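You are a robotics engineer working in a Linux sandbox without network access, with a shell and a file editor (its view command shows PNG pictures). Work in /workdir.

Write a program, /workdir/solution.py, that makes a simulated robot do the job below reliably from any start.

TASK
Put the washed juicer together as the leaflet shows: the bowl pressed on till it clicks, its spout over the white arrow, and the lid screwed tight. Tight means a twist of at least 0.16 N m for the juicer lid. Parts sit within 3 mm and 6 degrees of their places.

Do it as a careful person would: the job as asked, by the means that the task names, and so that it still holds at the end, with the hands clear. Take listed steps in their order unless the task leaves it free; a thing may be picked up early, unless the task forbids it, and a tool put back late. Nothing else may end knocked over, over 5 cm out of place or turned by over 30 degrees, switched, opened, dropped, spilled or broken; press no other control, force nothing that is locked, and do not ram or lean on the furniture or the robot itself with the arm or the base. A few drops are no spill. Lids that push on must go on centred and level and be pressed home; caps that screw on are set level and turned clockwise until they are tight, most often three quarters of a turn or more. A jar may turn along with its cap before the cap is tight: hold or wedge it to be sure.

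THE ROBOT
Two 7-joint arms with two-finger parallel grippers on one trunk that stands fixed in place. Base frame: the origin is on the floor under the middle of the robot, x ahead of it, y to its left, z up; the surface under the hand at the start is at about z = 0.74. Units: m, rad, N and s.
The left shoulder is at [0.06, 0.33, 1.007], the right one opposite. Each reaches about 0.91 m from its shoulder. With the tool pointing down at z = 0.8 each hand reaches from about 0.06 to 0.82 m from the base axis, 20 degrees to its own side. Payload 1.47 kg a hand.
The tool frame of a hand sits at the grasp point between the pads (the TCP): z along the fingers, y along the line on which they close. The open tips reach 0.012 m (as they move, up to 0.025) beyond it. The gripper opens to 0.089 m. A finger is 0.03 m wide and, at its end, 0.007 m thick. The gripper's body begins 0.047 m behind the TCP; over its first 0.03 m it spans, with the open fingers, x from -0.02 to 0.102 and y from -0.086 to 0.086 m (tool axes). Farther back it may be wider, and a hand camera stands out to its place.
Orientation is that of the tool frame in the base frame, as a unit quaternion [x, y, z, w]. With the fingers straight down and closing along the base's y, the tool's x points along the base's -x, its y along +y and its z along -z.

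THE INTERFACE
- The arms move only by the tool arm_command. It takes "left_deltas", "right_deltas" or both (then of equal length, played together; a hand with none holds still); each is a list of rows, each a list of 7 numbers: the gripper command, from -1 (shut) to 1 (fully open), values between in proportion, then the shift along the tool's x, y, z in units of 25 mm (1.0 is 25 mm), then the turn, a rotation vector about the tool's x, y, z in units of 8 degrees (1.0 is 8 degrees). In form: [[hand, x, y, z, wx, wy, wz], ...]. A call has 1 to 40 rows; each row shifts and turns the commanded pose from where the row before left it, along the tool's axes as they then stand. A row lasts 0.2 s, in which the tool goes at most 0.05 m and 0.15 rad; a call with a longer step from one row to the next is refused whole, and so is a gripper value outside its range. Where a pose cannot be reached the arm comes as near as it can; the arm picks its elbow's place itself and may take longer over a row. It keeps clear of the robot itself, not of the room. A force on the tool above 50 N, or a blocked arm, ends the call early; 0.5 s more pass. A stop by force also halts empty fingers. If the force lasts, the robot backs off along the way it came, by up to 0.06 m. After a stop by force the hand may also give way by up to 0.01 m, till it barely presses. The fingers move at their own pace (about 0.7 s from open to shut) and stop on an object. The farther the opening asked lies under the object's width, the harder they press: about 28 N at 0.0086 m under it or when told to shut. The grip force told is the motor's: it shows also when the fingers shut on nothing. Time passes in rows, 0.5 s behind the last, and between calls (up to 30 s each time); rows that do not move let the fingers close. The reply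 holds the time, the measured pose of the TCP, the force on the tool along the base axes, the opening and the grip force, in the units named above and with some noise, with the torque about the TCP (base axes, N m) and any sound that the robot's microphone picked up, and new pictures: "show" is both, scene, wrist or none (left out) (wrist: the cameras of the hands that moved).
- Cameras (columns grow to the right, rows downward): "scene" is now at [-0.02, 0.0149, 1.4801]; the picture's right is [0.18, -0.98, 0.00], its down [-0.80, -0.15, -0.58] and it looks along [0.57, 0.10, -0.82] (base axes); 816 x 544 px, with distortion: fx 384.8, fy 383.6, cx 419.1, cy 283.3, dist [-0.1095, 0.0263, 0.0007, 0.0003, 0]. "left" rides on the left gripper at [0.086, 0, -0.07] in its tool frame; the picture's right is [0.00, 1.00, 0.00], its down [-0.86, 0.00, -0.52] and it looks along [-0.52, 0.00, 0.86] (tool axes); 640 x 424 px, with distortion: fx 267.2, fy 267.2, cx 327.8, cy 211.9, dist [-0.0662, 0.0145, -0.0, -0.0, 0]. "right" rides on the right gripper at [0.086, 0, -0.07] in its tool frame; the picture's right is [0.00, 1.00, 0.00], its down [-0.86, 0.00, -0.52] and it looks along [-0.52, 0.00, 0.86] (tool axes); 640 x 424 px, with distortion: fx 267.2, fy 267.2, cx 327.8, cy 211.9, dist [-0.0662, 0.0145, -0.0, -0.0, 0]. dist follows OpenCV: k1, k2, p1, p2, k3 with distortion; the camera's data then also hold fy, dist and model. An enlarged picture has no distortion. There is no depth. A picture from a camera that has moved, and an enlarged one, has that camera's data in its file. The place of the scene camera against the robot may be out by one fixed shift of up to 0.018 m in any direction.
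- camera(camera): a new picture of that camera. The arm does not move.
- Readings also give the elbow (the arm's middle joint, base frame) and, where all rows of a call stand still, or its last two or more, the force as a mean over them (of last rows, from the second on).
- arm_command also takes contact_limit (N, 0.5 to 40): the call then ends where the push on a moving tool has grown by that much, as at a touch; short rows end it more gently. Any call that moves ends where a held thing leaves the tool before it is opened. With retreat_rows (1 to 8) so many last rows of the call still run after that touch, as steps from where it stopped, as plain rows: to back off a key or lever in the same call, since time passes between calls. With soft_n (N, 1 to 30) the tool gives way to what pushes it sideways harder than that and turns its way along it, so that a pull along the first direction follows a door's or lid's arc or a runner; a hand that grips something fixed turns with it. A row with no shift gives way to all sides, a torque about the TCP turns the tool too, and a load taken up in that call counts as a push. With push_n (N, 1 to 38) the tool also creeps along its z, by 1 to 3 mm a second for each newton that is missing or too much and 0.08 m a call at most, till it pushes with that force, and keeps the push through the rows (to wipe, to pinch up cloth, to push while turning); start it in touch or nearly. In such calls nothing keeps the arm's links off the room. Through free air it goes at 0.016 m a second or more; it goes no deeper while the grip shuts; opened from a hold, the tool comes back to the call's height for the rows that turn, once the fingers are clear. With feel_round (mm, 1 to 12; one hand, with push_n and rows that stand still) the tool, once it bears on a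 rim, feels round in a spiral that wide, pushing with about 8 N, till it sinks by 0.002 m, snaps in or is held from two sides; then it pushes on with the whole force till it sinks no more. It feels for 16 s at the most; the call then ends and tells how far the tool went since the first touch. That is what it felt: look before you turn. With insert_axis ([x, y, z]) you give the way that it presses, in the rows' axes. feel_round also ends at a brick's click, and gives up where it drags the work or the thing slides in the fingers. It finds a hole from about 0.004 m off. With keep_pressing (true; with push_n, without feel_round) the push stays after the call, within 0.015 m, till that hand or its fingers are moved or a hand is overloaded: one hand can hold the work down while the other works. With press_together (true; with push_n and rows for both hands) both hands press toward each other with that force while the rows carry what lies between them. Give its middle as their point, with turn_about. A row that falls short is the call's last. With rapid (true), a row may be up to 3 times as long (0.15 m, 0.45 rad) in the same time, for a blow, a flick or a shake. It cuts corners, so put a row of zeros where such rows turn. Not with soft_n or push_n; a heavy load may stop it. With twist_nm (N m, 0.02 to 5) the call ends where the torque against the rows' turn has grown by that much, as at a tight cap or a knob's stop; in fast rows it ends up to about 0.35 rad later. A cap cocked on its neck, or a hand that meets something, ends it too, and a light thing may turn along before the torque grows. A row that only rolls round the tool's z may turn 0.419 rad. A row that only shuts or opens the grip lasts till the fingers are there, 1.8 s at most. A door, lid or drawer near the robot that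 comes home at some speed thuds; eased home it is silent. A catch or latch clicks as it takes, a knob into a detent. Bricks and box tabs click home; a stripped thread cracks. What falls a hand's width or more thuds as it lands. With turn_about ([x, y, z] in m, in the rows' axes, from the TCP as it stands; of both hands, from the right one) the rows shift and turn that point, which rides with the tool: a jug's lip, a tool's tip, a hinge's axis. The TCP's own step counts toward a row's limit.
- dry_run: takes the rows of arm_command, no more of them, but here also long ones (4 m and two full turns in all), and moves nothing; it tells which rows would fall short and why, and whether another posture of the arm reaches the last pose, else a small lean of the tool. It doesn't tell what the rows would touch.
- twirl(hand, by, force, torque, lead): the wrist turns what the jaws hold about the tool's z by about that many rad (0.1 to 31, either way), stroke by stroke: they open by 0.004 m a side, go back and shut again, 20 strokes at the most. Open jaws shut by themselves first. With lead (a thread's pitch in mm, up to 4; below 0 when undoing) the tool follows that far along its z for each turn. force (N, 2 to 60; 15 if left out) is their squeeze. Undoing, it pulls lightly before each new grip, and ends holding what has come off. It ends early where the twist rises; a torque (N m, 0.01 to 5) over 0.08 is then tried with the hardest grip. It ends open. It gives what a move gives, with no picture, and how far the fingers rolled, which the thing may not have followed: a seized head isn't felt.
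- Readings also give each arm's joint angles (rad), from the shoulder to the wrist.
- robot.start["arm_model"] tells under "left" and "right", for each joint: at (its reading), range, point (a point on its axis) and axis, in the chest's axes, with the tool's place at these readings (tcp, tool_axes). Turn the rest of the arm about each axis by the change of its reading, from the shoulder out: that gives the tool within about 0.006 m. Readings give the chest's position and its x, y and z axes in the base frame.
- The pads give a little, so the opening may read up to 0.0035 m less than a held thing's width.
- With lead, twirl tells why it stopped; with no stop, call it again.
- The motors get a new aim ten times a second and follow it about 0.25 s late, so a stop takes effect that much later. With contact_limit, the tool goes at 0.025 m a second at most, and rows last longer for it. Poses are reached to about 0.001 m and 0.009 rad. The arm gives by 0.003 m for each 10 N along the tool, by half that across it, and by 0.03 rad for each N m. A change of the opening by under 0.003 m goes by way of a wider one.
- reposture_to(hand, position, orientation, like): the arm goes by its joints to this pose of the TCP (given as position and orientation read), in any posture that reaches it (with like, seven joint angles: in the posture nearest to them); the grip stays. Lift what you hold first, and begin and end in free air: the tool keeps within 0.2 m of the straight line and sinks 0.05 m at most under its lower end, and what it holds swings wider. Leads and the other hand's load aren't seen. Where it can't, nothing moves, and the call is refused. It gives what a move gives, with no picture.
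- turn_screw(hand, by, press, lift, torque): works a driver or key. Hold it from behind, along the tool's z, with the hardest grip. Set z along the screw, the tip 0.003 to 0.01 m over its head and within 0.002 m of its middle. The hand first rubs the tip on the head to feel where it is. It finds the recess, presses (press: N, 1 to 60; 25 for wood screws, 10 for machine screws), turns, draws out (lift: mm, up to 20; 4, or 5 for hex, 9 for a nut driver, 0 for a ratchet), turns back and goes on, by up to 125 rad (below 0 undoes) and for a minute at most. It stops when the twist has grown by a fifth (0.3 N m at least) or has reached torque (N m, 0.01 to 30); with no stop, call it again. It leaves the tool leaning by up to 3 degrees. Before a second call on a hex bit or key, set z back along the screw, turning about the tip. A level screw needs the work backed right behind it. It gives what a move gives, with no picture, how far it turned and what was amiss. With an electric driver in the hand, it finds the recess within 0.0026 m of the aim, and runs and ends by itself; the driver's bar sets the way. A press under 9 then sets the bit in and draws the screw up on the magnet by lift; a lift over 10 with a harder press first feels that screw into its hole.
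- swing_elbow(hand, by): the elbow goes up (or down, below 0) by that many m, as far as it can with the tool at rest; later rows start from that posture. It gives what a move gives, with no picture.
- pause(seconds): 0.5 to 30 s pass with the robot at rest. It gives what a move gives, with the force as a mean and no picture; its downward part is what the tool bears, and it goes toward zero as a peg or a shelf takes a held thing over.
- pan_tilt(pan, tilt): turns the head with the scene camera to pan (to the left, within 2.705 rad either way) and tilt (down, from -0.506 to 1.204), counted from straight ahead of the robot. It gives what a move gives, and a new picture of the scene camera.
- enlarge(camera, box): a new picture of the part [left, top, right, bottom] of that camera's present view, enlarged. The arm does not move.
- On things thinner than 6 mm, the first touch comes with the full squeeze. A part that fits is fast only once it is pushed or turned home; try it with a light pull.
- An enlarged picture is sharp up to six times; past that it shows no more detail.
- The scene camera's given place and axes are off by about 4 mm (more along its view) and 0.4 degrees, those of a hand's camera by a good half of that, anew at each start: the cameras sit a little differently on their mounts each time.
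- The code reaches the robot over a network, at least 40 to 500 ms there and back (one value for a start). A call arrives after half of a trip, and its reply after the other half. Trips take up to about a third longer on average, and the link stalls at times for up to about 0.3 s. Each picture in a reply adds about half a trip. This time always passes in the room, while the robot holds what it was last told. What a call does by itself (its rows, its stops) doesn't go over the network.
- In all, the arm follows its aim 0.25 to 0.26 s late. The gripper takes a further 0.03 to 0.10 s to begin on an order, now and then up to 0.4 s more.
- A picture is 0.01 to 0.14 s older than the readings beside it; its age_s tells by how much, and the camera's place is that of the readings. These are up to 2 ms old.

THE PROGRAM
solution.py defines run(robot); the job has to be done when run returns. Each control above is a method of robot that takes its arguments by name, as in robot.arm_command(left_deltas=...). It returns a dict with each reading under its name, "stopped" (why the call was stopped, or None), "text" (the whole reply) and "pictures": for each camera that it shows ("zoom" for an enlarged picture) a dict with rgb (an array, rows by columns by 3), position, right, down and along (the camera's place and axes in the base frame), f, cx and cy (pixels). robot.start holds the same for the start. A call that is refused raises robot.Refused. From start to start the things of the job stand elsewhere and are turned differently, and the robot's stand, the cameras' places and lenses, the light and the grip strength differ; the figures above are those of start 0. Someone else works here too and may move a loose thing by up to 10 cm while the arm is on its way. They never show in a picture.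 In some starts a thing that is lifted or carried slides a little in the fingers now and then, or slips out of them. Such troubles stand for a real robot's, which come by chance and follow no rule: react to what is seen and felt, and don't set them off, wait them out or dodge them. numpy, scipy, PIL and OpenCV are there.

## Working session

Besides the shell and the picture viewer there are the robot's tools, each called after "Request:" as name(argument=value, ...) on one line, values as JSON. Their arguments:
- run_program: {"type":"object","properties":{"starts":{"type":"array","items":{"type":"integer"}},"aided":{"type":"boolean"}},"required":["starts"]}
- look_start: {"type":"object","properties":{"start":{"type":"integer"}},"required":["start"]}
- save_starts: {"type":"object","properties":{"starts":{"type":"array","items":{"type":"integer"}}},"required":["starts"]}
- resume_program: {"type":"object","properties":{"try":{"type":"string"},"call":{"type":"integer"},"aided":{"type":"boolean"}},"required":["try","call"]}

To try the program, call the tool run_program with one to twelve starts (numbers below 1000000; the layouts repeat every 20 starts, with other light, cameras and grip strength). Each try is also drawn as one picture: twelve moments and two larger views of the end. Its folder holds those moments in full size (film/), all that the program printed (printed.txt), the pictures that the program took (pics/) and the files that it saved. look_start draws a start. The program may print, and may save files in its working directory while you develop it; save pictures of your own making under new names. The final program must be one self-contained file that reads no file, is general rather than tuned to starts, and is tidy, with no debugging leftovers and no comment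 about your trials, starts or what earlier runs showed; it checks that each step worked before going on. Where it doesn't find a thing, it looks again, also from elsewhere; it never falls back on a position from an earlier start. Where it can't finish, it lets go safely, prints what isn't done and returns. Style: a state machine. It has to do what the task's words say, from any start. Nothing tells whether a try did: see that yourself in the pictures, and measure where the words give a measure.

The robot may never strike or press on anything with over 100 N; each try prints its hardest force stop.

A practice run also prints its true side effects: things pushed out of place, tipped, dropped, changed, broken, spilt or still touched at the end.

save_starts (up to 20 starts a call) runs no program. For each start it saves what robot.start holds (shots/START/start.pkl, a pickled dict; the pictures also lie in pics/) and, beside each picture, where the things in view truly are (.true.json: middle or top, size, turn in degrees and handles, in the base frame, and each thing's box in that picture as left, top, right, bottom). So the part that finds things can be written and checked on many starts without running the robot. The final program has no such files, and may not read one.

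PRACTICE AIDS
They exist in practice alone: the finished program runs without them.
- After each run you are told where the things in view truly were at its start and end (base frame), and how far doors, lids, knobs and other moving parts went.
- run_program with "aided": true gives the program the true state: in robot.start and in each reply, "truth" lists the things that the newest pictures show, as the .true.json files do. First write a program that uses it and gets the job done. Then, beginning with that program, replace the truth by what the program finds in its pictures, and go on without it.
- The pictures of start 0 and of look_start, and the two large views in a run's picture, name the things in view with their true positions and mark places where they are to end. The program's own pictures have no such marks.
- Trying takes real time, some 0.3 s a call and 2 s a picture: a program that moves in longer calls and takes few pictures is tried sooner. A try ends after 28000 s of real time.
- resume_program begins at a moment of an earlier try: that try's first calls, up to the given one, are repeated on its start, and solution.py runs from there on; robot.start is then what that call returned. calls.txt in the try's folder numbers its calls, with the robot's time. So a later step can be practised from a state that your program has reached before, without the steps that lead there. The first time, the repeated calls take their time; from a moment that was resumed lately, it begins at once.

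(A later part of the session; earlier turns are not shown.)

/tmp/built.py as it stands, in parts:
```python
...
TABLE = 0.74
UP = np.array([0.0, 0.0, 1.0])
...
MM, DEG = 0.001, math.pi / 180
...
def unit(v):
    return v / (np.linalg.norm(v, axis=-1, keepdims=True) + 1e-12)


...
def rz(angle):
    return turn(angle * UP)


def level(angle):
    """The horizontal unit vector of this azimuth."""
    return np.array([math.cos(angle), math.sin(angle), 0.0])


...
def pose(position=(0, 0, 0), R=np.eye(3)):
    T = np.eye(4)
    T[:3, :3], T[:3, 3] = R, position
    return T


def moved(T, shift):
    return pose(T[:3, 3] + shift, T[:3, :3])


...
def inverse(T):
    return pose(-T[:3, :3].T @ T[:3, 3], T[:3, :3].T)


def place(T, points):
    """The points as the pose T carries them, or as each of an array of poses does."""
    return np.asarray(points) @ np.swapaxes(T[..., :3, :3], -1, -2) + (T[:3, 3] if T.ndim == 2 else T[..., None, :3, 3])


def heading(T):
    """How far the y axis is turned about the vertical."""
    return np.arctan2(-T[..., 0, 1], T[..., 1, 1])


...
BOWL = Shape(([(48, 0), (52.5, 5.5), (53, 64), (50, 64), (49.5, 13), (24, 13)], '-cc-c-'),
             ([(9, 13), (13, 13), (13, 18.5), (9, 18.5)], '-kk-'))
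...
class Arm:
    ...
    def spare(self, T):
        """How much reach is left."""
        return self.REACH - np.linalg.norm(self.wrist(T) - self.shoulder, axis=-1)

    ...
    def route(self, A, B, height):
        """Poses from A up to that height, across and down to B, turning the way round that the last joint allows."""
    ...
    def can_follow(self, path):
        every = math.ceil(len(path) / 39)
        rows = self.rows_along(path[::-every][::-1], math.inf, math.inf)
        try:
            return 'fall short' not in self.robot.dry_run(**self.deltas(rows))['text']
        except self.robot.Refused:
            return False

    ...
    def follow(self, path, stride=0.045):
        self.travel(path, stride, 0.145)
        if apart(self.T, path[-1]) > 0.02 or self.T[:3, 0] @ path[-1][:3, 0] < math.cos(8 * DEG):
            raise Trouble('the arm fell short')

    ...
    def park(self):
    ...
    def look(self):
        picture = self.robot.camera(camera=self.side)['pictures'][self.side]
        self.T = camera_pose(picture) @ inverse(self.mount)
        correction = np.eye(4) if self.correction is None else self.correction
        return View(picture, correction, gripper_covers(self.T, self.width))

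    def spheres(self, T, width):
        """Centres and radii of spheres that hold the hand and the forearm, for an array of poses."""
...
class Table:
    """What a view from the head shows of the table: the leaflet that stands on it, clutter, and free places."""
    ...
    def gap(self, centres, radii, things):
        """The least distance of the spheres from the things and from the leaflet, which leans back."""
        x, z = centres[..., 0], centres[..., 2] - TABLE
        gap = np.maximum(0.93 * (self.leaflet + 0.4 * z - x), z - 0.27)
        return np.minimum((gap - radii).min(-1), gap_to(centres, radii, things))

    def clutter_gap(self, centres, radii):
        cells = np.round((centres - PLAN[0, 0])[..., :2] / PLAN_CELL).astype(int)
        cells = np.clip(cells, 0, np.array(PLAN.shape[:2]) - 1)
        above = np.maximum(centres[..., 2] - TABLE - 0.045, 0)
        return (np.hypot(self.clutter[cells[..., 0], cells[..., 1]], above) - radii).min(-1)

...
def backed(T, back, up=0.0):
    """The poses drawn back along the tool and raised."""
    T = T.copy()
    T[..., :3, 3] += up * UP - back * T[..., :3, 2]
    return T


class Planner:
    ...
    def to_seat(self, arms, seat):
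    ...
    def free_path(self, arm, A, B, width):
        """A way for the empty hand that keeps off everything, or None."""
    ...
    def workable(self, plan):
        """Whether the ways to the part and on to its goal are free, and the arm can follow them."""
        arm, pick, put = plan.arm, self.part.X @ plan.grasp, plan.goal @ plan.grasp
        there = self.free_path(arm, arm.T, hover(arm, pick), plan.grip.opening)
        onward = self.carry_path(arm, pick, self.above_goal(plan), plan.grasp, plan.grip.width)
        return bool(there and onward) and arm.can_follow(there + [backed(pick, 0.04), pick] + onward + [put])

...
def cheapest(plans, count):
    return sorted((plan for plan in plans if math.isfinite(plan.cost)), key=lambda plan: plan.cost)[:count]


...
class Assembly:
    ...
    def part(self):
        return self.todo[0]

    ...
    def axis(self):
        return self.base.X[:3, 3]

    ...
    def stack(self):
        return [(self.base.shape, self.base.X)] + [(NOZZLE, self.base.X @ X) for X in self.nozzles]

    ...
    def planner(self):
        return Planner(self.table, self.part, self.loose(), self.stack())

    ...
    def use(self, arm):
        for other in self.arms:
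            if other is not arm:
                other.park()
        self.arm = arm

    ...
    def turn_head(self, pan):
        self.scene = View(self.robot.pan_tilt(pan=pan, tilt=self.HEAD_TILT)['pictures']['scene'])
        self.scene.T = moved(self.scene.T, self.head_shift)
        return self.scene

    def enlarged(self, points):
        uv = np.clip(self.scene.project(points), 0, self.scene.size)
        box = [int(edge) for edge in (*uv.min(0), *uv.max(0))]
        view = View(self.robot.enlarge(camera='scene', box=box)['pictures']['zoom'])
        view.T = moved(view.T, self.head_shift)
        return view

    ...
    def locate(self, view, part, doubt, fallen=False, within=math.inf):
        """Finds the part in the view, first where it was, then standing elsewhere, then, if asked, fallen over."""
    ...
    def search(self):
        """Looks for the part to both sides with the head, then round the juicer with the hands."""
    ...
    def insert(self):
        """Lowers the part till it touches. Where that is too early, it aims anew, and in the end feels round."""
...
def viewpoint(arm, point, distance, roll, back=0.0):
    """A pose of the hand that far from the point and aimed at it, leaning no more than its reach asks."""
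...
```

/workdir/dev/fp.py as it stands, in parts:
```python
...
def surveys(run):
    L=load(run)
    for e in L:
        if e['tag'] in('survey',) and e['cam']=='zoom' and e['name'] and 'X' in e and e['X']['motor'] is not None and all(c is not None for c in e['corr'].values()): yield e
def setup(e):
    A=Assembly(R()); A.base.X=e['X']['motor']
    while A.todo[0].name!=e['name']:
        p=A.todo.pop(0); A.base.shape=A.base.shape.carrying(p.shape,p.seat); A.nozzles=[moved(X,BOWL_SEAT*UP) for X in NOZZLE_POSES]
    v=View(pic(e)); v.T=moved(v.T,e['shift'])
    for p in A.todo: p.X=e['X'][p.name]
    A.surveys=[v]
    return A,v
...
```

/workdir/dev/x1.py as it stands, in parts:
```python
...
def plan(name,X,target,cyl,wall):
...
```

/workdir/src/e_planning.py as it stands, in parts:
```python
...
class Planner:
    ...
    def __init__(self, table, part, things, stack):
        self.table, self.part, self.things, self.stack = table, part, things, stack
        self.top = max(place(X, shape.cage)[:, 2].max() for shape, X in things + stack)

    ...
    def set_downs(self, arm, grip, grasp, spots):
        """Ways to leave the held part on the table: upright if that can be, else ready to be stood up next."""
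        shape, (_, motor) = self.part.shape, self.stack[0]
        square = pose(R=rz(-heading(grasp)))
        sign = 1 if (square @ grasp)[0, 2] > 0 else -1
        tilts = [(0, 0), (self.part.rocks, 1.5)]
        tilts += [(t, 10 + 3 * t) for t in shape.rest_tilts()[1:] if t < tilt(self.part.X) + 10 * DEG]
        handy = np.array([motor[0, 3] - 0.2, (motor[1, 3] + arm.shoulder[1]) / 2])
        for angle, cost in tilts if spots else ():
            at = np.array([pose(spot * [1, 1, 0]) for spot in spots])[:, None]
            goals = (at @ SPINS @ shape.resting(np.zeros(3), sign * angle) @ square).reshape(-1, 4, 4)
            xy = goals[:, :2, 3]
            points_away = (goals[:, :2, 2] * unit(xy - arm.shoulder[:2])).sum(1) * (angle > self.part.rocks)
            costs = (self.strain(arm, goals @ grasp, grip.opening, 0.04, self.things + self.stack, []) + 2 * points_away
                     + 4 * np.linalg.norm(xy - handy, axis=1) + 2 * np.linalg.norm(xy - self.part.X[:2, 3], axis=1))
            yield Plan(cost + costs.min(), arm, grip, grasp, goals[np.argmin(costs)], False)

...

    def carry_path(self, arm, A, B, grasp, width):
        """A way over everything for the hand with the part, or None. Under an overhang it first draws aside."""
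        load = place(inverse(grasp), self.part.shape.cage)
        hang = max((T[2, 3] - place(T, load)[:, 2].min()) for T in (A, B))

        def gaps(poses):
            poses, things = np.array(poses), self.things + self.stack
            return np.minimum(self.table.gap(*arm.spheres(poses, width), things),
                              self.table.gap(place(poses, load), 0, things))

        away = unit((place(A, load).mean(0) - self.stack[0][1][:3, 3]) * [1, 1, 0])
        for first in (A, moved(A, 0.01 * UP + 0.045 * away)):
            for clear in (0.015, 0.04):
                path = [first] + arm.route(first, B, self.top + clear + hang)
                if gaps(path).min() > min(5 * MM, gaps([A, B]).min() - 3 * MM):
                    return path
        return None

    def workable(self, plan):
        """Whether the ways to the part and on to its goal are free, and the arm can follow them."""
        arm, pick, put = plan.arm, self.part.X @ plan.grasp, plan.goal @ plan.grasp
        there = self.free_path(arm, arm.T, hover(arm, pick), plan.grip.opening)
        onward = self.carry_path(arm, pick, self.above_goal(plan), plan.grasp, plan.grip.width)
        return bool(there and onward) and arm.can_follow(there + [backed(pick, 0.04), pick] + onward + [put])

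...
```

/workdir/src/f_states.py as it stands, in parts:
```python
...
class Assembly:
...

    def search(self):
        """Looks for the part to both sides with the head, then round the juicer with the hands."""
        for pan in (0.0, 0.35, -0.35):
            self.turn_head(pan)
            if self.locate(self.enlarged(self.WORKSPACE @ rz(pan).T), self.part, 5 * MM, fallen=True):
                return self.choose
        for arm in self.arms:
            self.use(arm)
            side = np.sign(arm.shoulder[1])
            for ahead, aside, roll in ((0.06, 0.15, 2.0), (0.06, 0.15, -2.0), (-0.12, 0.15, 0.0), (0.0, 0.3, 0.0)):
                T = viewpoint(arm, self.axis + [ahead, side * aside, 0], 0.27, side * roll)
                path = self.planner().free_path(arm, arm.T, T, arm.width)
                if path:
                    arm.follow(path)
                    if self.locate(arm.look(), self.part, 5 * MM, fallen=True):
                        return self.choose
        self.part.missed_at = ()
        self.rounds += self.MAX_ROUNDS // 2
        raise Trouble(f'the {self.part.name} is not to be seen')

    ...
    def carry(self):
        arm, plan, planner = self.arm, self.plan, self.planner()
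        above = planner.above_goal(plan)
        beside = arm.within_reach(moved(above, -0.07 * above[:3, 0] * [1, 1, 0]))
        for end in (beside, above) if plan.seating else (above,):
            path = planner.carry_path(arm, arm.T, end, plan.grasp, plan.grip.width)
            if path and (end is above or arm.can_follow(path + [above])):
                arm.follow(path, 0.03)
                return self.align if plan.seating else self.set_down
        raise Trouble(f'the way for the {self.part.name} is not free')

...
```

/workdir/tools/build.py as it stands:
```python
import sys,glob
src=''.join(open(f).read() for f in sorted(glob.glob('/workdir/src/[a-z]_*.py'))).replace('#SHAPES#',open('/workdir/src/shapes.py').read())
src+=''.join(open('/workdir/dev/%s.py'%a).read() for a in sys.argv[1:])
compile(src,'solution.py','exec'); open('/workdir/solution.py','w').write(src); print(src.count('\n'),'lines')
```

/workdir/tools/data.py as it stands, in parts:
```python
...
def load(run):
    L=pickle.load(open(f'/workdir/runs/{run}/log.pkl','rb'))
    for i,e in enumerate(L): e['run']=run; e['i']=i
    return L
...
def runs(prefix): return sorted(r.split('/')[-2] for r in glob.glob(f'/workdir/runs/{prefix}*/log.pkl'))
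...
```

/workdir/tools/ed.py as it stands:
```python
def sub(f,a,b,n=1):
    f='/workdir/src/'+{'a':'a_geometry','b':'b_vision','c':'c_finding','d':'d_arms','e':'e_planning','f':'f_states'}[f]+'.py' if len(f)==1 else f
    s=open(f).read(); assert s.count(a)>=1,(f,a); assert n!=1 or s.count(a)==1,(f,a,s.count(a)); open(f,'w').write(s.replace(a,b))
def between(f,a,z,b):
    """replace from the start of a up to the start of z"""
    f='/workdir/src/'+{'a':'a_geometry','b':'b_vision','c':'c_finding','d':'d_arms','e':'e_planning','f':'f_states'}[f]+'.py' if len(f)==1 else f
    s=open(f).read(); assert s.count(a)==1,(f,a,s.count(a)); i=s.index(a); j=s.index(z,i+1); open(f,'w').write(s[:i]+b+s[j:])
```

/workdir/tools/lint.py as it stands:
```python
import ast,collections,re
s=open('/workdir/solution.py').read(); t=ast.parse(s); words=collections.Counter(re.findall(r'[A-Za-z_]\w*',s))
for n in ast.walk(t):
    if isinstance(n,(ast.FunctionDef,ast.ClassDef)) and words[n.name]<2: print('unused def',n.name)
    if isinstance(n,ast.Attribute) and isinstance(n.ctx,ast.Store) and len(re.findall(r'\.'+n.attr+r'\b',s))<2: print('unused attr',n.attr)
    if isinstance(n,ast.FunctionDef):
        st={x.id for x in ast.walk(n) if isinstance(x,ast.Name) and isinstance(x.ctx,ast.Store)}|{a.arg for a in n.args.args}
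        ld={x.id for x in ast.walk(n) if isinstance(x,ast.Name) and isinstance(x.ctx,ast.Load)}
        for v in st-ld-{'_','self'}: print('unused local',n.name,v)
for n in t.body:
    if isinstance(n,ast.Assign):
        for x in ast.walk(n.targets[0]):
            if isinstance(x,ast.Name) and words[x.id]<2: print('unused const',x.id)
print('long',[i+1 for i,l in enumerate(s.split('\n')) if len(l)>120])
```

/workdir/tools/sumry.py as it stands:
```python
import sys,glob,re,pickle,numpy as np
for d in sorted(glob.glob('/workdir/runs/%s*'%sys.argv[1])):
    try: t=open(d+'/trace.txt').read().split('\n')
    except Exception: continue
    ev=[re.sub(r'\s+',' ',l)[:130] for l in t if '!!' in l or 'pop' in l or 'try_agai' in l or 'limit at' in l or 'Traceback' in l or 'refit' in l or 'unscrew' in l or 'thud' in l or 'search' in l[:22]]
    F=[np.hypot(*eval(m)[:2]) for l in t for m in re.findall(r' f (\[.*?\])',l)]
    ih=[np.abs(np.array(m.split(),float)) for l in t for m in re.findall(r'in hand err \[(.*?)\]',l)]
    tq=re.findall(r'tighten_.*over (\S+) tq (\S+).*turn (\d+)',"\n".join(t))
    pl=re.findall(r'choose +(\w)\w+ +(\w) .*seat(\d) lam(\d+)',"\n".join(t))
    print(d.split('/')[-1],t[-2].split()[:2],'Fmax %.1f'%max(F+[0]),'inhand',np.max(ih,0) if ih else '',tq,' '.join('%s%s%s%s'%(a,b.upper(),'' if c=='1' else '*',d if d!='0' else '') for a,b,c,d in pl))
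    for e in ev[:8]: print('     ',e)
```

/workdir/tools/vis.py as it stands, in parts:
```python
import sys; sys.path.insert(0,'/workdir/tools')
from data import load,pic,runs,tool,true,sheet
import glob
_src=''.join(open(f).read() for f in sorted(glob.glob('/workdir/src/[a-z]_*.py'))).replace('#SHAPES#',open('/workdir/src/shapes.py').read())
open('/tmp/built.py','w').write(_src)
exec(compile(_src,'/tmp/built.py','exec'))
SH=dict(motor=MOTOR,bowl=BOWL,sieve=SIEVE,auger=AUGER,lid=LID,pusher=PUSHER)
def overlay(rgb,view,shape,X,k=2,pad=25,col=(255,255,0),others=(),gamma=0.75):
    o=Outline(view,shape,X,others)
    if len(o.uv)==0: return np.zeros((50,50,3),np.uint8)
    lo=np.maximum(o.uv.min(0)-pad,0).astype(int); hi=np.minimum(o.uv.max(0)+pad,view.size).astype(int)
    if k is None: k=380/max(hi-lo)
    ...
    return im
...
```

```bash
cd /workdir && python3 tools/sumry.py 048
```

```text
048_start120 ['173', '356.9'] Fmax 1.5 inhand [1.2 1.3 0.9] [('0.6', '0.31', '344')] bL sR aR10 lL pR
048_start124 ['184', '323.6'] Fmax 1.3 inhand [1.8 1.3 0.8] [('-1.2', '0.33', '340')] bL bL sR aL lR pR
048_start125 ['175', '315.1'] Fmax 1.8 inhand [0.8 1.4 0.7] [('-0.7', '0.31', '354')] bR10 sR aR20 lR pR30
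048_start126 ['295', '577.5'] Fmax 1.4 inhand [1.5 0.7 0.5] [('-0.6', '0.29', '341')] bL bL sR aL lL pL10 pL10 pL*75 pL10 pR30
       36 75.0 !! carry Trouble('the part slipped out of the fingers')
      181 313.1 .. arm_command ['heard: thud'] stopped in row 9 (left hand): the held thing left the tool; the commanded pose is now the
      181 313.1 !! carry Trouble('the part slipped out of the fingers')
      199 356.2 search pusher l at [621 593 774] t0 err [-94.7 374.7 751.9] t82 (11.1s)
      203 361.4 !! approach Trouble('the pusher is not where it was')
      219 399.1 search pusher l at [639 586 762] t84 err [-76.6 367.9 740.1] t82 (11.1s)
      223 405.4 !! approach Trouble('the pusher is not where it was')
      253 483.7 !! search Trouble('the pusher is not to be seen')
048_start127 ['176', '338.4'] Fmax 1.2 inhand [2.1 0.8 0.5] [('-1.2', '0.29', '342')] bL sR aR lR pR
048_start128 ['180', '346.2'] Fmax 1.6 inhand [1.4 1.  1.1] [('0.1', '0.29', '342')] bL sR aR10 lL lL pL10
048_start129 ['189', '329.1'] Fmax 1.3 inhand [1.2 1.  0.9] [('-2.5', '0.30', '346')] bL sR aR aR lR pR
       87 153.9 .. arm_command ['heard: thud'] stopped in row 13 (right hand): the held thing left the tool; the commanded pose is now t
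       87 153.9 !! carry Trouble('the part slipped out of the fingers')
048_start130 ['174', '333.1'] Fmax 3.6 inhand [1.  2.  1.1] [('-1.7', '0.30', '341')] bL sR aL lL pL10
048_start131 ['233', '452.1'] Fmax 2.2 inhand [1.3 1.  1.5] [('-0.7', '0.35', '342')] bL20 bL20 sR sR15 sR15 aR10 lR pR30
       36 86.2 !! carry Trouble('the part slipped out of the fingers')
       84 171.3 !! carry Trouble('the part slipped out of the fingers')
      172 328.3 try_agai lid r at [668 -75 968] t1 w 43.2 over 45.8 (0.0s)
048_start132 ['177', '316.8'] Fmax 1.3 inhand [1.4 1.7 1.1] [('-0.3', '0.31', '341')] bL sR aL lL pL10
048_start133 ['174', '377.5'] Fmax 1.7 inhand [0.7 1.3 1. ] [('-2.6', '0.28', '345')] bL sR aL10 lL pL10
048_start135 ['182', '317.3'] Fmax 2.1 inhand [2.5 1.1 1.3] [('-0.8', '0.28', '341')] bL bL sL aR30 lL pL
```

```bash
cd /workdir && grep -v "      f " runs/048_start126/trace.txt | sed -n '/pusher/,$p' | cut -c1-190 | head -60; grep -v "      f " runs/048_start131/trace.txt | grep " lid " | cut -c1-170 | head -20;  grep -v "      f " runs/048_start131/trace.txt | sed -n '/take_hol lid/,/screw_li/p' | cut -c1-170
```

```text
168  294.3 survey   pusher l at [437  73 773] t0 err [-0.7  0.6  0. ] t0 leaflet 0.842 edge 0.368 front 0.438 (0.2s)
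169  294.3 choose   pusher l at [437  73 773] t0 plan c0.3 seat1 lam10 lean 10/10 roll -0.2/-0.0 goal [0.62 0.03 0.91] t0 (0.1s)
171  299.9 approach pusher l at [437  72 773] t0 err [-0.7 -0.4  0. ] t0 (0.1s)
176  307.6 close_in pusher l at [438  72 773] t0 err [-0.5 -0.3 -0. ] t0 (0.1s)
179  310.7 take_hol pusher l at [437  71 781] t0 err [-0.4 -1.1 -0.5] t1 w 48.0 over -167.0 (0.1s)
181  313.1     .. arm_command ['heard: thud'] stopped in row 9 (left hand): the held thing left the tool; the commanded pose is now the measured one
181  313.1   !! carry Trouble('the part slipped out of the fingers')
181  313.1 carry    pusher l at [436  70 773] t0 (0.0s)
183  317.6 recover  pusher l (0.0s)
187  324.2 survey   pusher l leaflet 0.842 edge 0.368 front 0.438 (2.3s)
199  356.2 search   pusher l at [621 593 774] t0 err [-94.7 374.7 751.9] t82 (11.1s)
200  356.2 choose   pusher l at [621 593 774] t0 plan c0.3 seat1 lam10 lean 10/10 roll 0.1/-0.0 goal [0.62 0.03 0.91] t0 (0.1s)
203  361.4   !! approach Trouble('the pusher is not where it was')
203  361.4 approach pusher l at [621 593 774] t0 err [-94.7 374.7 751.9] t82 (0.5s)
205  366.0 recover  pusher l (0.0s)
209  371.9 survey   pusher l leaflet 0.842 edge 0.368 front 0.438 (2.6s)
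219  399.1 search   pusher l at [639 586 762] t84 err [-76.6 367.9 740.1] t82 (11.1s)
220  399.1 choose   pusher l at [639 586 762] t84 plan c6.8 seat0 lam75 lean 17/75 roll -0.4/0.9 goal [0.51 0.36 0.74] t0 (0.3s)
223  405.4   !! approach Trouble('the pusher is not where it was')
223  405.4 approach pusher l at [639 586 762] t84 err [-76.6 367.9 740.1] t82 (2.5s)
225  411.9 recover  pusher l (0.0s)
229  418.3 survey   pusher l leaflet 0.842 edge 0.368 front 0.438 (2.8s)
253  483.7   !! search Trouble('the pusher is not to be seen')
253  483.7 search   pusher r (20.1s)
255  489.5 recover  pusher r (0.0s)
259  495.9 survey   pusher r leaflet 0.842 edge 0.368 front 0.438 (3.3s)
271  529.1 search   pusher l at [621 591 774] t0 err [-94.9 373.2 752. ] t82 (12.6s)
272  529.1 choose   pusher l at [621 591 774] t0 plan c0.3 seat1 lam10 lean 10/10 roll -0.5/-0.0 goal [0.62 0.03 0.91] t0 (0.1s)
275  534.4   !! approach Trouble('the pusher is not where it was')
275  534.4 approach pusher l at [621 591 774] t0 err [-94.9 373.2 752. ] t82 (0.5s)
277  539.1 recover  pusher l (0.0s)
281  545.0 survey   pusher l leaflet 0.842 edge 0.368 front 0.438 (2.8s)
287  556.8 search   pusher l at [ 686 -610  762] t88 err [ -30.  -828.5  739.6] t82 (7.4s)
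288  556.8 choose   pusher r at [ 686 -610  762] t88 plan c2.6 seat1 lam30 lean 58/30 roll 1.7/1.9 goal [0.62 0.03 0.91] t0 (0.1s)
291  564.2   !! approach Trouble('the pusher is not where it was')
291  564.2 approach pusher r at [ 686 -610  762] t88 err [ -30.  -828.5  739.6] t82 (2.1s)
293  570.2 recover  pusher r (0.0s)
295  577.5 survey   pusher r leaflet 0.842 edge 0.368 front 0.438 (0.0s)
147  287.1 survey   lid    r at [514  79 783] t0 err [-1.7 -1.5  0.6] t0 leaflet 0.866 edge 0.416 front 0.514 (0.3s)
148  287.1 choose   lid    r at [514  79 783] t0 plan c0.7 seat1 lam0 lean 0/0 roll 0.1/-0.1 goal [ 0.67 -0.08  0.88] t0 (0.1s)
150  294.1 approach lid    r at [515  79 783] t0 err [-0.6 -0.8  0.7] t0 (0.1s)
155  303.0 close_in lid    r at [516  79 782] t0 err [-0.4 -0.7  0.4] t0 (0.2s)
158  307.2 take_hol lid    r at [515  81 791] t0 err [ 0.2  0.1 -0.4] t0 w 43.7 over -131.9 (0.1s)
160  311.3 carry    lid    r at [603 -93 970] t0 w 43.2 over 47.3 (0.0s)
164  315.6 align    lid    r at [669 -74 962] t1 w 43.2 over 39.9 (0.3s)
171  325.7 insert   lid    r at [670 -75 933] t1 w 43.2 over 10.2 (0.0s)
172  328.3 try_agai lid    r at [668 -75 968] t1 w 43.2 over 45.8 (0.0s)
174  330.4 carry    lid    r at [601 -93 968] t1 w 43.2 over 45.8 (0.0s)
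178  334.8 align    lid    r at [669 -75 963] t1 w 43.2 over 40.5 (0.3s)
179  337.8 insert   lid    r at [670 -75 928] t1 w 43.2 over 5.6 (0.0s)
195  386.2 screw_li lid    r at [671 -75 922] t1 w 43.8 over -0.5 tq -0.12 F [-0.2 -0.5  0.6] turn 342 (0.1s)
203  400.5 tighten_ lid    r at [671 -75 922] t1 w 43.8 over -0.7 tq 0.35 F [0.1 0.6 0.5] turn 342 (0.0s)
205  403.4 release  lid    r at [514  81 782] t0 (0.0s)
206  403.4 check    lid    r (0.1s)
158  307.2 take_hol lid    r at [515  81 791] t0 err [ 0.2  0.1 -0.4] t0 w 43.7 over -131.9 (0.1s)
160  311.3 carry    lid    r at [603 -93 970] t0 w 43.2 over 47.3 (0.0s)
161  311.3     in hand err [-0.5  0.5  0.3] tilt 0.8/0
163  314.1     in hand err [-0.6 -0.1  0.3] tilt 0.7/0
164  315.6 align    lid    r at [669 -74 962] t1 w 43.2 over 39.9 (0.3s)
171  325.7 insert   lid    r at [670 -75 933] t1 w 43.2 over 10.2 (0.0s)
172  328.3 try_agai lid    r at [668 -75 968] t1 w 43.2 over 45.8 (0.0s)
174  330.4 carry    lid    r at [601 -93 968] t1 w 43.2 over 45.8 (0.0s)
175  330.4     in hand err [-0.9 -0.3 -0.1] tilt 0.9/0
177  333.3     in hand err [-1.   0.3  0.4] tilt 0.8/0
178  334.8 align    lid    r at [669 -75 963] t1 w 43.2 over 40.5 (0.3s)
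179  337.8 insert   lid    r at [670 -75 928] t1 w 43.2 over 5.6 (0.0s)
195  386.2     .. arm_command [] stopped in row 12 (right hand): the torque grew by the amount asked; the commanded pose is now the measured one
195  386.2 screw_li lid    r at [671 -75 922] t1 w 43.8 over -0.5 tq -0.12 F [-0.2 -0.5  0.6] turn 342 (0.1s)
```

View /workdir/runs/048_start126/film.png

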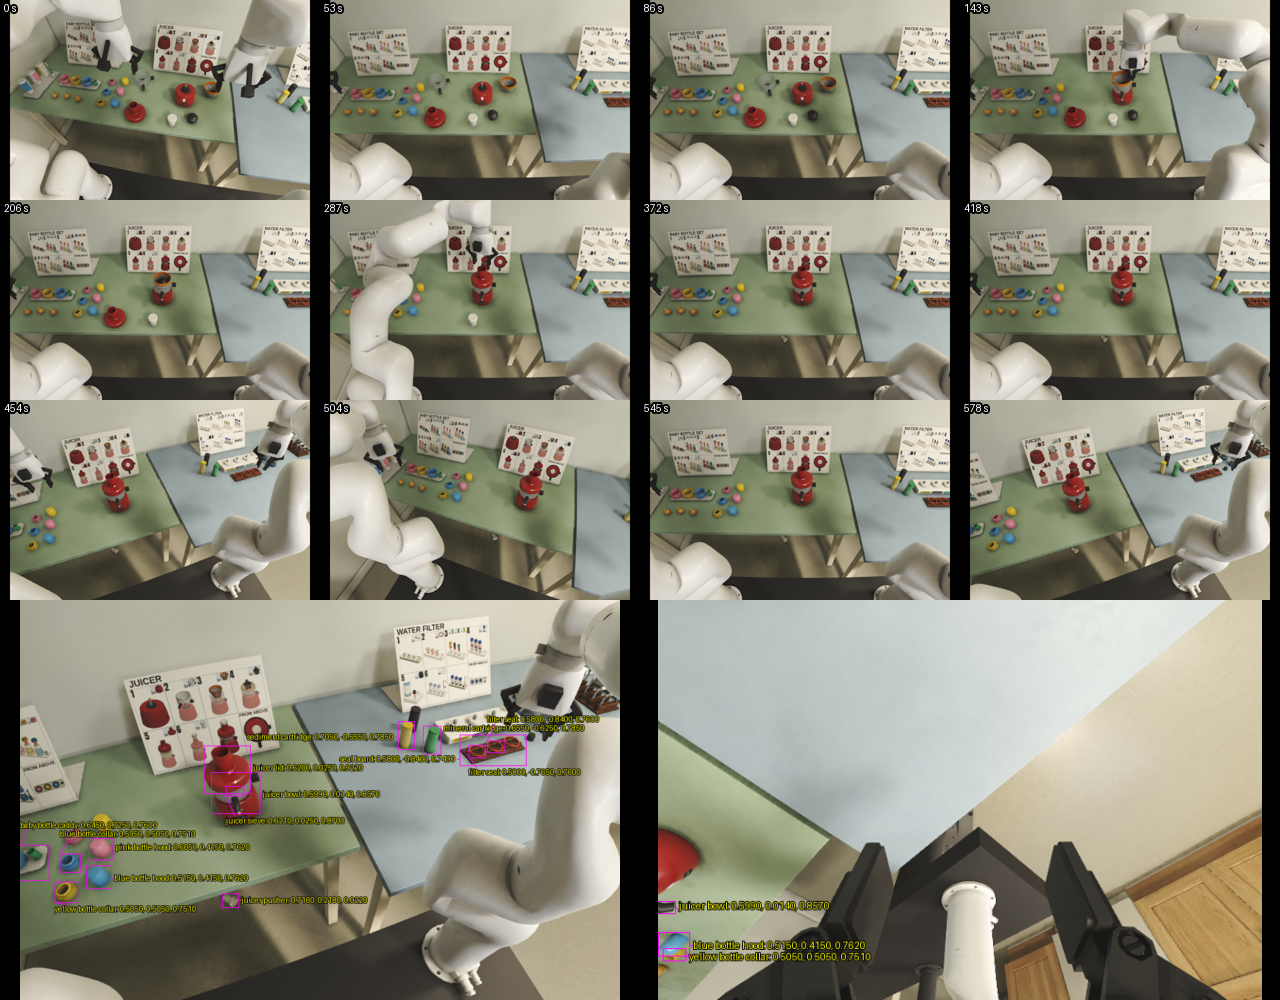

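```bash
cd /workdir && cat > dev/slips.py <<'E'
import sys,re; sys.path.insert(0,'/workdir/tools')
from data import *
for run in runs('0'):
    try: t=open(f'/workdir/runs/{run}/trace.txt').read().split('\n')
    except Exception: continue
    L=None
    for i,l in enumerate(t):
        if ('!!' in l and ('slipped' in l or 'shifted' in l)) or 'FORCED' in l:
            L=L or load(run); n=int(l.split()[0])
            b=[e for e in L if e['n']<=n][-1]; name=b['name']; a=[e for e in L if e['n']>n and 'juicer '+name in e['seen']]
            if name not in b['truth']: continue
            c0=np.array(b['truth'][name]['centre']); c1=np.array(a[0]['truth'][name]['centre']) if a else None
            nxt=[x for x in t[i:i+3] if ' at [' in x]
            print(run,name,'FORCED '+l.split()[-3]+l.split()[-2]+l.split()[-1] if 'FORCED' in l else l.split()[3],'thud' if 'thud' in t[i-1] else '','from',c0,'to',c1,a and a[0]['truth'][name]['tilt'],'d %.2f'%np.linalg.norm((c1-c0)[:2]) if a else '')
E
python3 dev/slips.py | cut -c1-140
```

```text
018_start0 bowl carry  from [0.571 0.221 0.772] to [0.637 0.224 0.772] 0 d 0.07
031_start10 sieve carry  from [ 0.675 -0.124  0.772] to [ 0.794 -0.44   0.771] 180 d 0.34
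031_start10 sieve carry thud from [ 0.795 -0.44   0.772] to [ 0.791 -0.44   0.771] 180 d 0.00
031_start10 auger carry  from [ 0.532 -0.122  0.773] to [ 0.576 -0.113  0.768] 75 d 0.04
031_start10 auger carry  from [ 0.463 -0.113  0.773] to [ 0.471 -0.104  0.773] 0 d 0.01
031_start12 pusher carry thud from [ 0.498 -0.053  0.773] to [ 0.648 -0.205  0.762] 82 d 0.21
031_start6 lid carry  from [0.469 0.278 0.783] to [0.475 0.274 0.782] 0 d 0.01
031_start8 bowl carry  from [0.699 0.261 0.772] to [0.704 0.198 0.772] 0 d 0.06
031_start8 sieve carry  from [ 0.723 -0.131  0.772] to [ 0.705 -0.2    0.771] 0 d 0.07
031_start8 auger carry  from [0.486 0.027 0.773] to [ 0.454 -0.013  0.768] 77 d 0.05
033_start1 bowl FORCED [0.70.30.95]  from [0.734 0.303 0.772] to [0.711 0.362 0.772] 0 d 0.06
033_start1 sieve FORCED 0.75-0.110.99] thud from [ 0.782 -0.09   0.772] to [ 0.762 -0.178  0.777] 73 d 0.09
033_start1 sieve carry  from [ 0.762 -0.179  0.778] to [ 0.744 -0.035  0.779] 69 d 0.15
033_start1 auger FORCED [0.570.040.99] thud from [ 0.531 -0.04   0.773] to [0.558 0.01  0.773] 0 d 0.06
033_start1 lid FORCED [0.550.250.99]  from [0.551 0.252 0.782] to [0.538 0.232 0.782] 0 d 0.02
033_start1 pusher FORCED [0.610.111.06] thud from [0.497 0.079 0.773] to [0.596 0.379 0.762] 82 d 0.32
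033_start13 bowl FORCED [0.560.160.95] thud from [0.545 0.252 0.772] to [0.551 0.2   0.772] 0 d 0.05
033_start13 sieve FORCED 0.64-0.10.98] thud from [ 0.725 -0.137  0.772] to [ 0.585 -0.277  0.771] 180 d 0.20
033_start13 auger FORCED [0.680.080.99] thud from [0.74  0.085 0.773] to [0.503 0.17  0.768] 77 d 0.25
033_start13 lid FORCED -0.1.] thud from [ 0.436 -0.068  0.783] to [ 0.486 -0.035  0.782] 0 d 0.06
033_start13 pusher FORCED 0.56-0.131.06] thud from [ 0.562 -0.143  0.773] to [ 0.629 -0.115  0.762] 82 d 0.07
033_start4 bowl FORCED [0.660.110.95] thud from [0.673 0.174 0.772] to [0.67  0.164 0.772] 0 d 0.01
033_start4 sieve FORCED 0.59-0.150.98] thud from [ 0.666 -0.182  0.772] to [ 0.616 -0.362  0.771] 180 d 0.19
033_start4 auger FORCED 0.45-0.020.99] thud from [ 0.411 -0.044  0.773] to [ 0.448 -0.031  0.773] 0 d 0.04
033_start4 lid FORCED 0.021.] thud from [0.479 0.135 0.783] to [0.478 0.071 0.782] 0 d 0.06
033_start4 pusher FORCED 0.53-0.041.05] thud from [ 0.413 -0.134  0.773] to [ 0.003 -0.473  0.022] 82 d 0.53
033_start7 bowl FORCED [0.560.090.95] thud from [0.66  0.228 0.772] to [0.578 0.12  0.772] 0 d 0.14
033_start7 sieve FORCED 0.64-0.220.98]  from [ 0.624 -0.178  0.772] to [ 0.646 -0.277  0.777] 73 d 0.10
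033_start7 auger FORCED 0.47-0.040.99] thud from [0.406 0.008 0.773] to [ 0.446 -0.02   0.773] 0 d 0.05
033_start7 lid FORCED -0.041.]  from [0.449 0.2   0.783] to [ 0.451 -0.096  0.782] 0 d 0.30
033_start7 pusher FORCED 0.5-0.081.06] thud from [ 0.427 -0.201  0.773] to [0.302 0.227 0.022] 82 d 0.45
034_start0 bowl FORCED 0.48-0.010.95]  from [0.572 0.221 0.772] to [0.475 0.08  0.8  ] 90 d 0.17
034_start0 sieve FORCED 0.57-0.080.98]  from [ 0.64  -0.175  0.772] to [ 0.478 -0.138  0.771] 0 d 0.17
034_start0 sieve carry  from [ 0.478 -0.139  0.772] to [ 0.488 -0.195  0.771] 0 d 0.06
034_start0 auger FORCED 0.57-0.030.99]  from [ 0.717 -0.053  0.773] to [ 0.561 -0.034  0.887] 25 d 0.16
034_start0 lid FORCED 0.57-0.030.99]  from [0.387 0.018 0.783] to [ 0.251 -0.547  0.041] 120 d 0.58
034_start11 bowl FORCED 0.6-0.050.95] thud from [0.707 0.184 0.773] to [ 0.561 -0.161  0.772] 0 d 0.37
034_start11 sieve FORCED 0.64-0.110.98] thud from [ 0.766 -0.219  0.772] to [ 0.226 -0.162  0.039] 69 d 0.54
034_start3 bowl FORCED [0.510.060.95]  from [0.63  0.342 0.772] to [0.44  0.1   0.772] 0 d 0.31
034_start3 sieve FORCED [0.530.050.98]  from [0.388 0.037 0.772] to [0.406 0.119 0.771] 0 d 0.08
034_start3 auger FORCED [0.570.080.99]  from [ 0.593 -0.04   0.773] to [0.566 0.077 0.893] 57 d 0.12
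034_start5 bowl FORCED 0.65-0.180.95]  from [0.69  0.097 0.772] to [ 0.589 -0.274  0.772] 0 d 0.38
034_start5 sieve FORCED 0.55-0.110.98]  from [ 0.692 -0.361  0.772] to [ 0.572 -0.451  0.039] 69 d 0.15
035_start43 sieve carry  from [0.41  0.052 0.772] to [0.362 0.003 0.771] 0 d 0.07
035_start43 auger carry  from [ 0.594 -0.04   0.773] to [ 0.655 -0.044  0.768] 77 d 0.06
035_start43 auger carry  from [ 0.595 -0.094  0.773] to [ 0.6   -0.096  0.773] 0 d 0.01
035_start43 auger carry  from [ 0.6   -0.095  0.773] to [ 0.622 -0.141  0.768] 75 d 0.05
036_start44 lid carry  from [0.48  0.133 0.783] to [0.486 0.129 0.782] 0 d 0.01
036_start47 auger carry  from [0.406 0.008 0.773] to [0.406 0.008 0.773] 0 d 0.00
036_start48 sieve carry  from [ 0.723 -0.131  0.772] to [ 0.72  -0.128  0.771] 0 d 0.00
036_start48 lid carry  from [0.525 0.227 0.783] to [0.52  0.222 0.782] 0 d 0.01
036_start54 lid carry  from [0.549 0.052 0.783] to [0.54  0.057 0.782] 0 d 0.01
036_start54 pusher carry  from [ 0.704 -0.227  0.773] to [ 0.485 -0.341  0.761] 84 d 0.25
048_start126 bowl carry  from [0.708 0.288 0.772] to [0.697 0.227 0.772] 0 d 0.06
048_start126 pusher carry thud from [0.437 0.071 0.773] to [0.716 0.218 0.022] 82 d 0.32
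048_start129 auger carry thud from [ 0.471 -0.232  0.773] to [0.453 0.    0.773] 0 d 0.23
048_start131 bowl carry  from [0.706 0.182 0.773] to [0.763 0.206 0.772] 0 d 0.06
048_start131 sieve carry  from [ 0.766 -0.219  0.772] to [ 0.716 -0.269  0.779] 69 d 0.07
```

```bash
cd /workdir && cat > dev/moves.py <<'E'
import sys,re; sys.path.insert(0,'/workdir/tools')
from data import *
n=0
for run in runs('011')+runs('016')+runs('031')+runs('035')+runs('036')+runs('048'):
    L=load(run); n+=1
    for a,b in zip(L,L[1:]):
        for k,t in b['truth'].items():
            if k in a['truth']:
                c0,c1=np.array(a['truth'][k]['centre']),np.array(t['centre']); d=np.linalg.norm((c1-c0)[:2])
                if d>0.012 and abs(c0[2]-c1[2])<0.003 and c0[2]<0.81 and not(k==a['name'] and a['tag'] in('take_hold','set_down')): print(run,k,'while',a['name'],a['tag'],'->',b['tag'],'d %.3f'%d)
print(n)
E
python3 dev/moves.py | cut -c1-140
```

```text
016_start0 filter seal while motor calib -> hover d 0.075
016_start0 filter seal while bowl shut -> beside d 0.075
016_start0 auger while auger hover -> entry d 0.079
016_start13 bowl while bowl shut -> lost d 0.070
016_start15 filter seal while motor calib -> hover d 0.075
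016_start15 bowl while bowl shut -> lost d 0.050
016_start15 filter seal while bowl lost -> survey d 0.075
016_start15 filter seal while bowl survey -> hover d 0.075
016_start15 filter seal while bowl lost -> survey d 0.075
016_start15 filter seal while bowl survey -> hover d 0.075
016_start15 filter seal while bowl shut -> beside d 0.075
016_start15 filter seal while auger survey -> hover d 0.075
016_start15 lid while lid hover -> entry d 0.068
016_start15 filter seal while lid entry -> survey d 0.075
016_start15 filter seal while lid survey -> hover d 0.075
016_start15 filter seal while lid shut -> beside d 0.075
016_start3 filter seal while motor arrow -> calib d 0.075
016_start3 filter seal while motor calib -> calib d 0.075
016_start3 filter seal while bowl hover -> entry d 0.075
016_start3 filter seal while bowl shut -> beside d 0.150
016_start3 filter seal while bowl left -> survey d 0.075
016_start3 filter seal while bowl survey -> hover d 0.075
016_start3 sieve while sieve hover -> entry d 0.053
016_start3 sieve while sieve entry -> survey d 0.029
016_start3 filter seal while sieve entry -> survey d 0.075
016_start3 filter seal while sieve survey -> hover d 0.075
016_start3 filter seal while sieve left -> survey d 0.075
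016_start3 filter seal while sieve survey -> hover d 0.075
016_start3 filter seal while auger left -> survey d 0.075
016_start3 filter seal while lid shut -> beside d 0.075
016_start3 filter seal while lid left -> survey d 0.075
016_start3 filter seal while lid survey -> hover d 0.075
016_start3 filter seal while pusher left -> survey d 0.075
016_start35 filter seal while motor calib -> hover d 0.075
016_start35 filter seal while bowl shut -> beside d 0.075
016_start35 auger while auger shut -> lost d 0.033
016_start35 filter seal while auger survey -> hover d 0.075
016_start35 filter seal while lid shut -> beside d 0.075
031_start2 filter seal while bowl survey -> approach d 0.075
031_start2 bowl while bowl approach -> close_in d 0.068
031_start2 filter seal while bowl take_hold -> align d 0.075
035_start15 filter seal while bowl survey -> approach d 0.075
035_start15 filter seal while bowl take_hold -> align d 0.075
035_start15 auger while auger approach -> close_in d 0.051
035_start15 filter seal while lid survey -> approach d 0.075
035_start15 filter seal while lid take_hold -> align d 0.075
035_start16 filter seal while bowl survey -> approach d 0.075
035_start16 filter seal while bowl take_hold -> align d 0.075
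035_start16 sieve while sieve approach -> close_in d 0.056
035_start18 filter seal while bowl survey -> approach d 0.075
035_start18 bowl while bowl approach -> close_in d 0.071
035_start18 filter seal while bowl close_in -> approach d 0.075
035_start40 filter seal while bowl survey -> approach d 0.075
035_start40 filter seal while bowl take_hold -> align d 0.075
035_start43 filter seal while bowl read_arrow -> calibrate_hands d 0.075
035_start43 filter seal while bowl calibrate_hands -> calibrate_hands d 0.075
035_start43 filter seal while bowl take_hold -> align d 0.075
035_start43 filter seal while bowl check -> survey d 0.075
035_start43 filter seal while sieve survey -> approach d 0.075
035_start43 filter seal while sieve take_hold -> survey d 0.075
035_start43 filter seal while sieve survey -> approach d 0.075
035_start43 filter seal while sieve check -> survey d 0.075
035_start43 filter seal while auger survey -> approach d 0.075
035_start43 filter seal while auger take_hold -> survey d 0.075
035_start43 filter seal while auger survey -> approach d 0.075
035_start43 filter seal while auger take_hold -> survey d 0.075
035_start43 filter seal while lid take_hold -> align d 0.075
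035_start43 filter seal while lid check -> survey d 0.075
035_start43 filter seal while pusher survey -> approach d 0.075
036_start42 filter seal while bowl survey -> approach d 0.075
036_start42 filter seal while bowl take_hold -> align d 0.075
036_start44 filter seal while bowl survey -> approach d 0.075
036_start44 filter seal while bowl take_hold -> align d 0.075
036_start44 filter seal while lid approach -> close_in d 0.075
036_start44 filter seal while lid take_hold -> align d 0.075
036_start47 filter seal while bowl survey -> approach d 0.075
036_start47 filter seal while bowl take_hold -> align d 0.075
036_start54 lid while lid approach -> close_in d 0.098
048_start120 filter seal while bowl survey -> approach d 0.075
048_start120 filter seal while bowl take_hold -> align d 0.075
048_start124 filter seal while bowl survey -> approach d 0.075
048_start124 bowl while bowl approach -> close_in d 0.087
048_start124 filter seal while bowl take_hold -> align d 0.075
048_start126 filter seal while pusher search -> approach d 0.075
048_start126 filter seal while pusher approach -> survey d 0.075
048_start126 filter seal while pusher search -> search d 0.075
048_start126 filter seal while pusher search -> search d 0.075
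048_start126 filter seal while pusher search -> search d 0.075
048_start126 filter seal while pusher search -> search d 0.075
048_start126 filter seal while pusher search -> approach d 0.075
048_start127 filter seal while bowl survey -> approach d 0.075
048_start127 filter seal while bowl take_hold -> align d 0.075
048_start128 lid while lid approach -> close_in d 0.070
048_start129 lid while auger take_hold -> survey d 0.025
048_start135 filter seal while bowl survey -> approach d 0.075
048_start135 bowl while bowl approach -> close_in d 0.060
048_start135 filter seal while bowl take_hold -> align d 0.075
048_start135 filter seal while lid survey -> approach d 0.075
048_start135 filter seal while lid take_hold -> align d 0.075
50
```

```bash
cd /workdir && cat > /tmp/e.py <<'E'
import sys; sys.path.insert(0,'/workdir/tools')
from ed import *
between('e','''    def carry_path(self''','''    def workable''','''    def laden_gap(self, arm, path, grasp, width):
        """How far the hand and the part that it holds keep from everything along the path."""
        poses, things = np.array(path), self.things + self.stack
        hand, load = arm.spheres(poses, width), (place(poses @ inverse(grasp), self.part.shape.cage), 0)
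        return min(np.minimum(self.table.gap(*body, things), self.table.clutter_gap(*body) + 0.005).min()
                   for body in (hand, load))

    def carry_path(self, arm, A, B, grasp, width):
        """The lowest way for the hand with the part, or None. Under an overhang it first draws aside."""
        load = place(inverse(grasp), self.part.shape.cage)
        hang = max((T[2, 3] - place(T, load)[:, 2].min()) for T in (A, B))
        path = arm.route(A, B, TABLE + 0.05 + hang)
        if self.part.shape is not BOWL and self.laden_gap(arm, path, grasp, width) > 0.02:
            return path
        away = unit((place(A, load).mean(0) - self.motor) * [1, 1, 0])
        enough = min(5 * MM, self.laden_gap(arm, [A, B], grasp, width) - 3 * MM)
        for first in (A, moved(A, 0.01 * UP + 0.045 * away)):
            for clear in (0.015, 0.04):
                path = [first] + arm.route(first, B, self.top + clear + hang)
                if self.laden_gap(arm, path, grasp, width) > enough:
                    return path
        return None

    def inward_path(self, arm, grasp, width):
        """A low way to the juicer's side, if there is one, so that nothing that rolls is raised near the edge."""
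        middle = place(arm.T @ inverse(grasp), self.part.shape.middle)
        if self.part.shape is BOWL or middle[0] > self.motor[0] - 0.04 or middle[2] > TABLE + 0.07:
            return []
        spots = [self.motor + r * level(a) for r in (0.14, 0.17, 0.2) for a in np.arange(0, 360, 15) * DEG]
        for spot in sorted(spots, key=lambda s: np.linalg.norm(s - middle) + 3 * max(0, self.motor[0] - s[0])):
            end = moved(arm.T, [*(spot - middle)[:2], 0.012])
            rise = [backed(end, 0, up) for up in np.arange(0, self.top - TABLE + 0.02, 0.03)]
            if spot[0] > middle[0] + 0.04 and arm.spare(np.array(rise)).min() > 0.02 and abs(arm.roll(end)) < arm.ROLL:
                path = arm.route(arm.T, end, end[2, 3])
                if self.laden_gap(arm, path + rise, grasp, width) > 0.02:
                    return path
        return []

''')
sub('e','''        self.top = max(''','''        self.motor = stack[0][1][:3, 3]
        self.top = max(''')
sub('e','''        shape, (_, motor) = self.part.shape, self.stack[0]
        square = pose(R=rz(-heading(grasp)))
''','''        shape, square = self.part.shape, pose(R=rz(-heading(grasp)))
''')
sub('e','''[motor[0, 3] - 0.2, (motor[1, 3] + arm.shoulder[1]) / 2]''','''[self.motor[0] - 0.2, (self.motor[1] + arm.shoulder[1]) / 2]''')
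between('f','''        for end in (beside, above) if plan.seating''','''                return self.align if''','''        inward = planner.inward_path(arm, plan.grasp, plan.grip.width) if plan.seating else []
        for lead, end in [(inward, beside), ([], beside)] * plan.seating + [([], above)]:
            path = planner.carry_path(arm, lead[-1] if lead else arm.T, end, plan.grasp, plan.grip.width)
            if path and (end is above or arm.can_follow(lead + path + [above])):
                arm.follow(lead + path, 0.03)
''')
between('f','''    def search(self):''','''        self.part.missed_at = ()''','''    def search(self):
        """Looks for the part round the juicer with the hands, then to both sides with the head."""
        for arm in self.arms:
            self.use(arm)
            side = np.sign(arm.shoulder[1])
            for ahead, aside, roll in ((0.06, 0.15, 2.0), (0.06, 0.15, -2.0), (-0.12, 0.15, 0.0), (0.0, 0.3, 0.0)):
                T = viewpoint(arm, self.axis + [ahead, side * aside, 0], 0.27, side * roll)
                path = self.planner().free_path(arm, arm.T, T, arm.width)
                if path:
                    arm.follow(path)
                    if self.locate(arm.look(), self.part, 5 * MM, fallen=True):
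                        return self.choose
        self.arm.park()
        for pan in (0.0, -0.35, 0.35):
            self.turn_head(pan)
            if self.locate(self.enlarged(self.WORKSPACE @ rz(pan).T), self.part, 5 * MM, fallen=True):
                return self.choose
''')
E
python3 /tmp/e.py && python3 tools/build.py && python3 tools/lint.py
cat > dev/inw.py <<'E'
import sys,time; sys.path.insert(0,'/workdir/dev')
from fp import *
for run in sum([runs(p) for p in sys.argv[1:]],[]):
    table=None; done=set(); s=''
    for e in surveys(run):
        A,v=setup(e); A.table=table=Table(v,A.base.X,A.things(),table)
        if e['name'] in done or A.part.X is None: continue
        done.add(e['name'])
        for a in A.arms: a.T=a.aim=a.rest; a.can_follow=lambda p:True
        pl=A.planner(); seat=moved(A.base.X,A.part.seat*UP)
        P=[p for p in cheapest(pl.to_seat(A.arms,seat),4) if pl.workable(p)]
        if not P: s+=' %s NOPLAN'%e['name']; continue
        p=P[0]; arm=p.arm; arm.T=backed(A.part.X@p.grasp,0,8*MM); t=time.time()
        path=pl.inward_path(arm,p.grasp,p.grip.width); t=time.time()-t
        x0=(A.part.X[:2,3]-A.axis[:2])*100
        if x0[0]<-4 and e['name']!='bowl':
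            s+=' | %s%s %d,%d'%(e['name'][0],arm.side[0].upper(),*x0)+('>%d,%d'%tuple(((path[-1]@inverse(p.grasp))[:2,3]-A.axis[:2])*100) if path else ' -')+(' %.1fs'%t if t>0.3 else '')
    print(run[4:],s)
E
python3 dev/inw.py 035 036
```

```text
1619 lines
long []
start14  | aR -12,-11>0,-17 | lR -8,20>0,14
start15  | lL -14,14>0,17 | pL -12,-8>-7,-12
start16  | lL -14,13>0,17 | pR -15,-7>-5,-19
start17  | aR -12,-13>0,-14 | lR -17,21 - | pR -12,4 -
start18  | lR -16,1>-8,14 | pR -12,-12>0,-17
start19  | aR -12,-19 - | lR -13,28>0,14
start40  | lL -16,4>-9,17 | pR -13,-14>0,-17
start43  | sL -15,-2 - | lL -11,26>0,20 | pL -8,-14 -
start45 
start51  | lR -15,15 - | pR -13,0 -
start41  | aL -14,-11>-8,-14 | lL -11,17>0,17 | pL -17,0>-10,-17
start42  | aR -4,-21>0,-20 | lR -15,8>-6,12 | pR -13,-10>0,-17
start44  | aL -16,-2 - | lR -9,15>-3,13 | pR -15,-10>0,-17
start45  | lR -10,17>-3,13 | pR -13,-1 -
start46  | aL -14,-5>-7,-12 | lL -15,25>0,20 | pL -18,4>-9,17
start47  | aR -16,3>-9,9 | lL -11,22>0,20 | pR -7,-18>0,-20
start48  | aR -13,0 - | lL -9,20>0,20 | pL -10,-21 -
start49  | aR -14,-15>-10,-17 | lR -17,13>-8,14
start50  | aL -8,-14 - | lL -16,2 - | pL -7,-22 -
start52  | aL -10,-19 - | lL -11,15>0,17 | pL -12,-7 -
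start53  | lL -18,-9 - | pL -5,-16 -
start54  | aR -12,-10>0,-17 | lR -8,20>0,14
```

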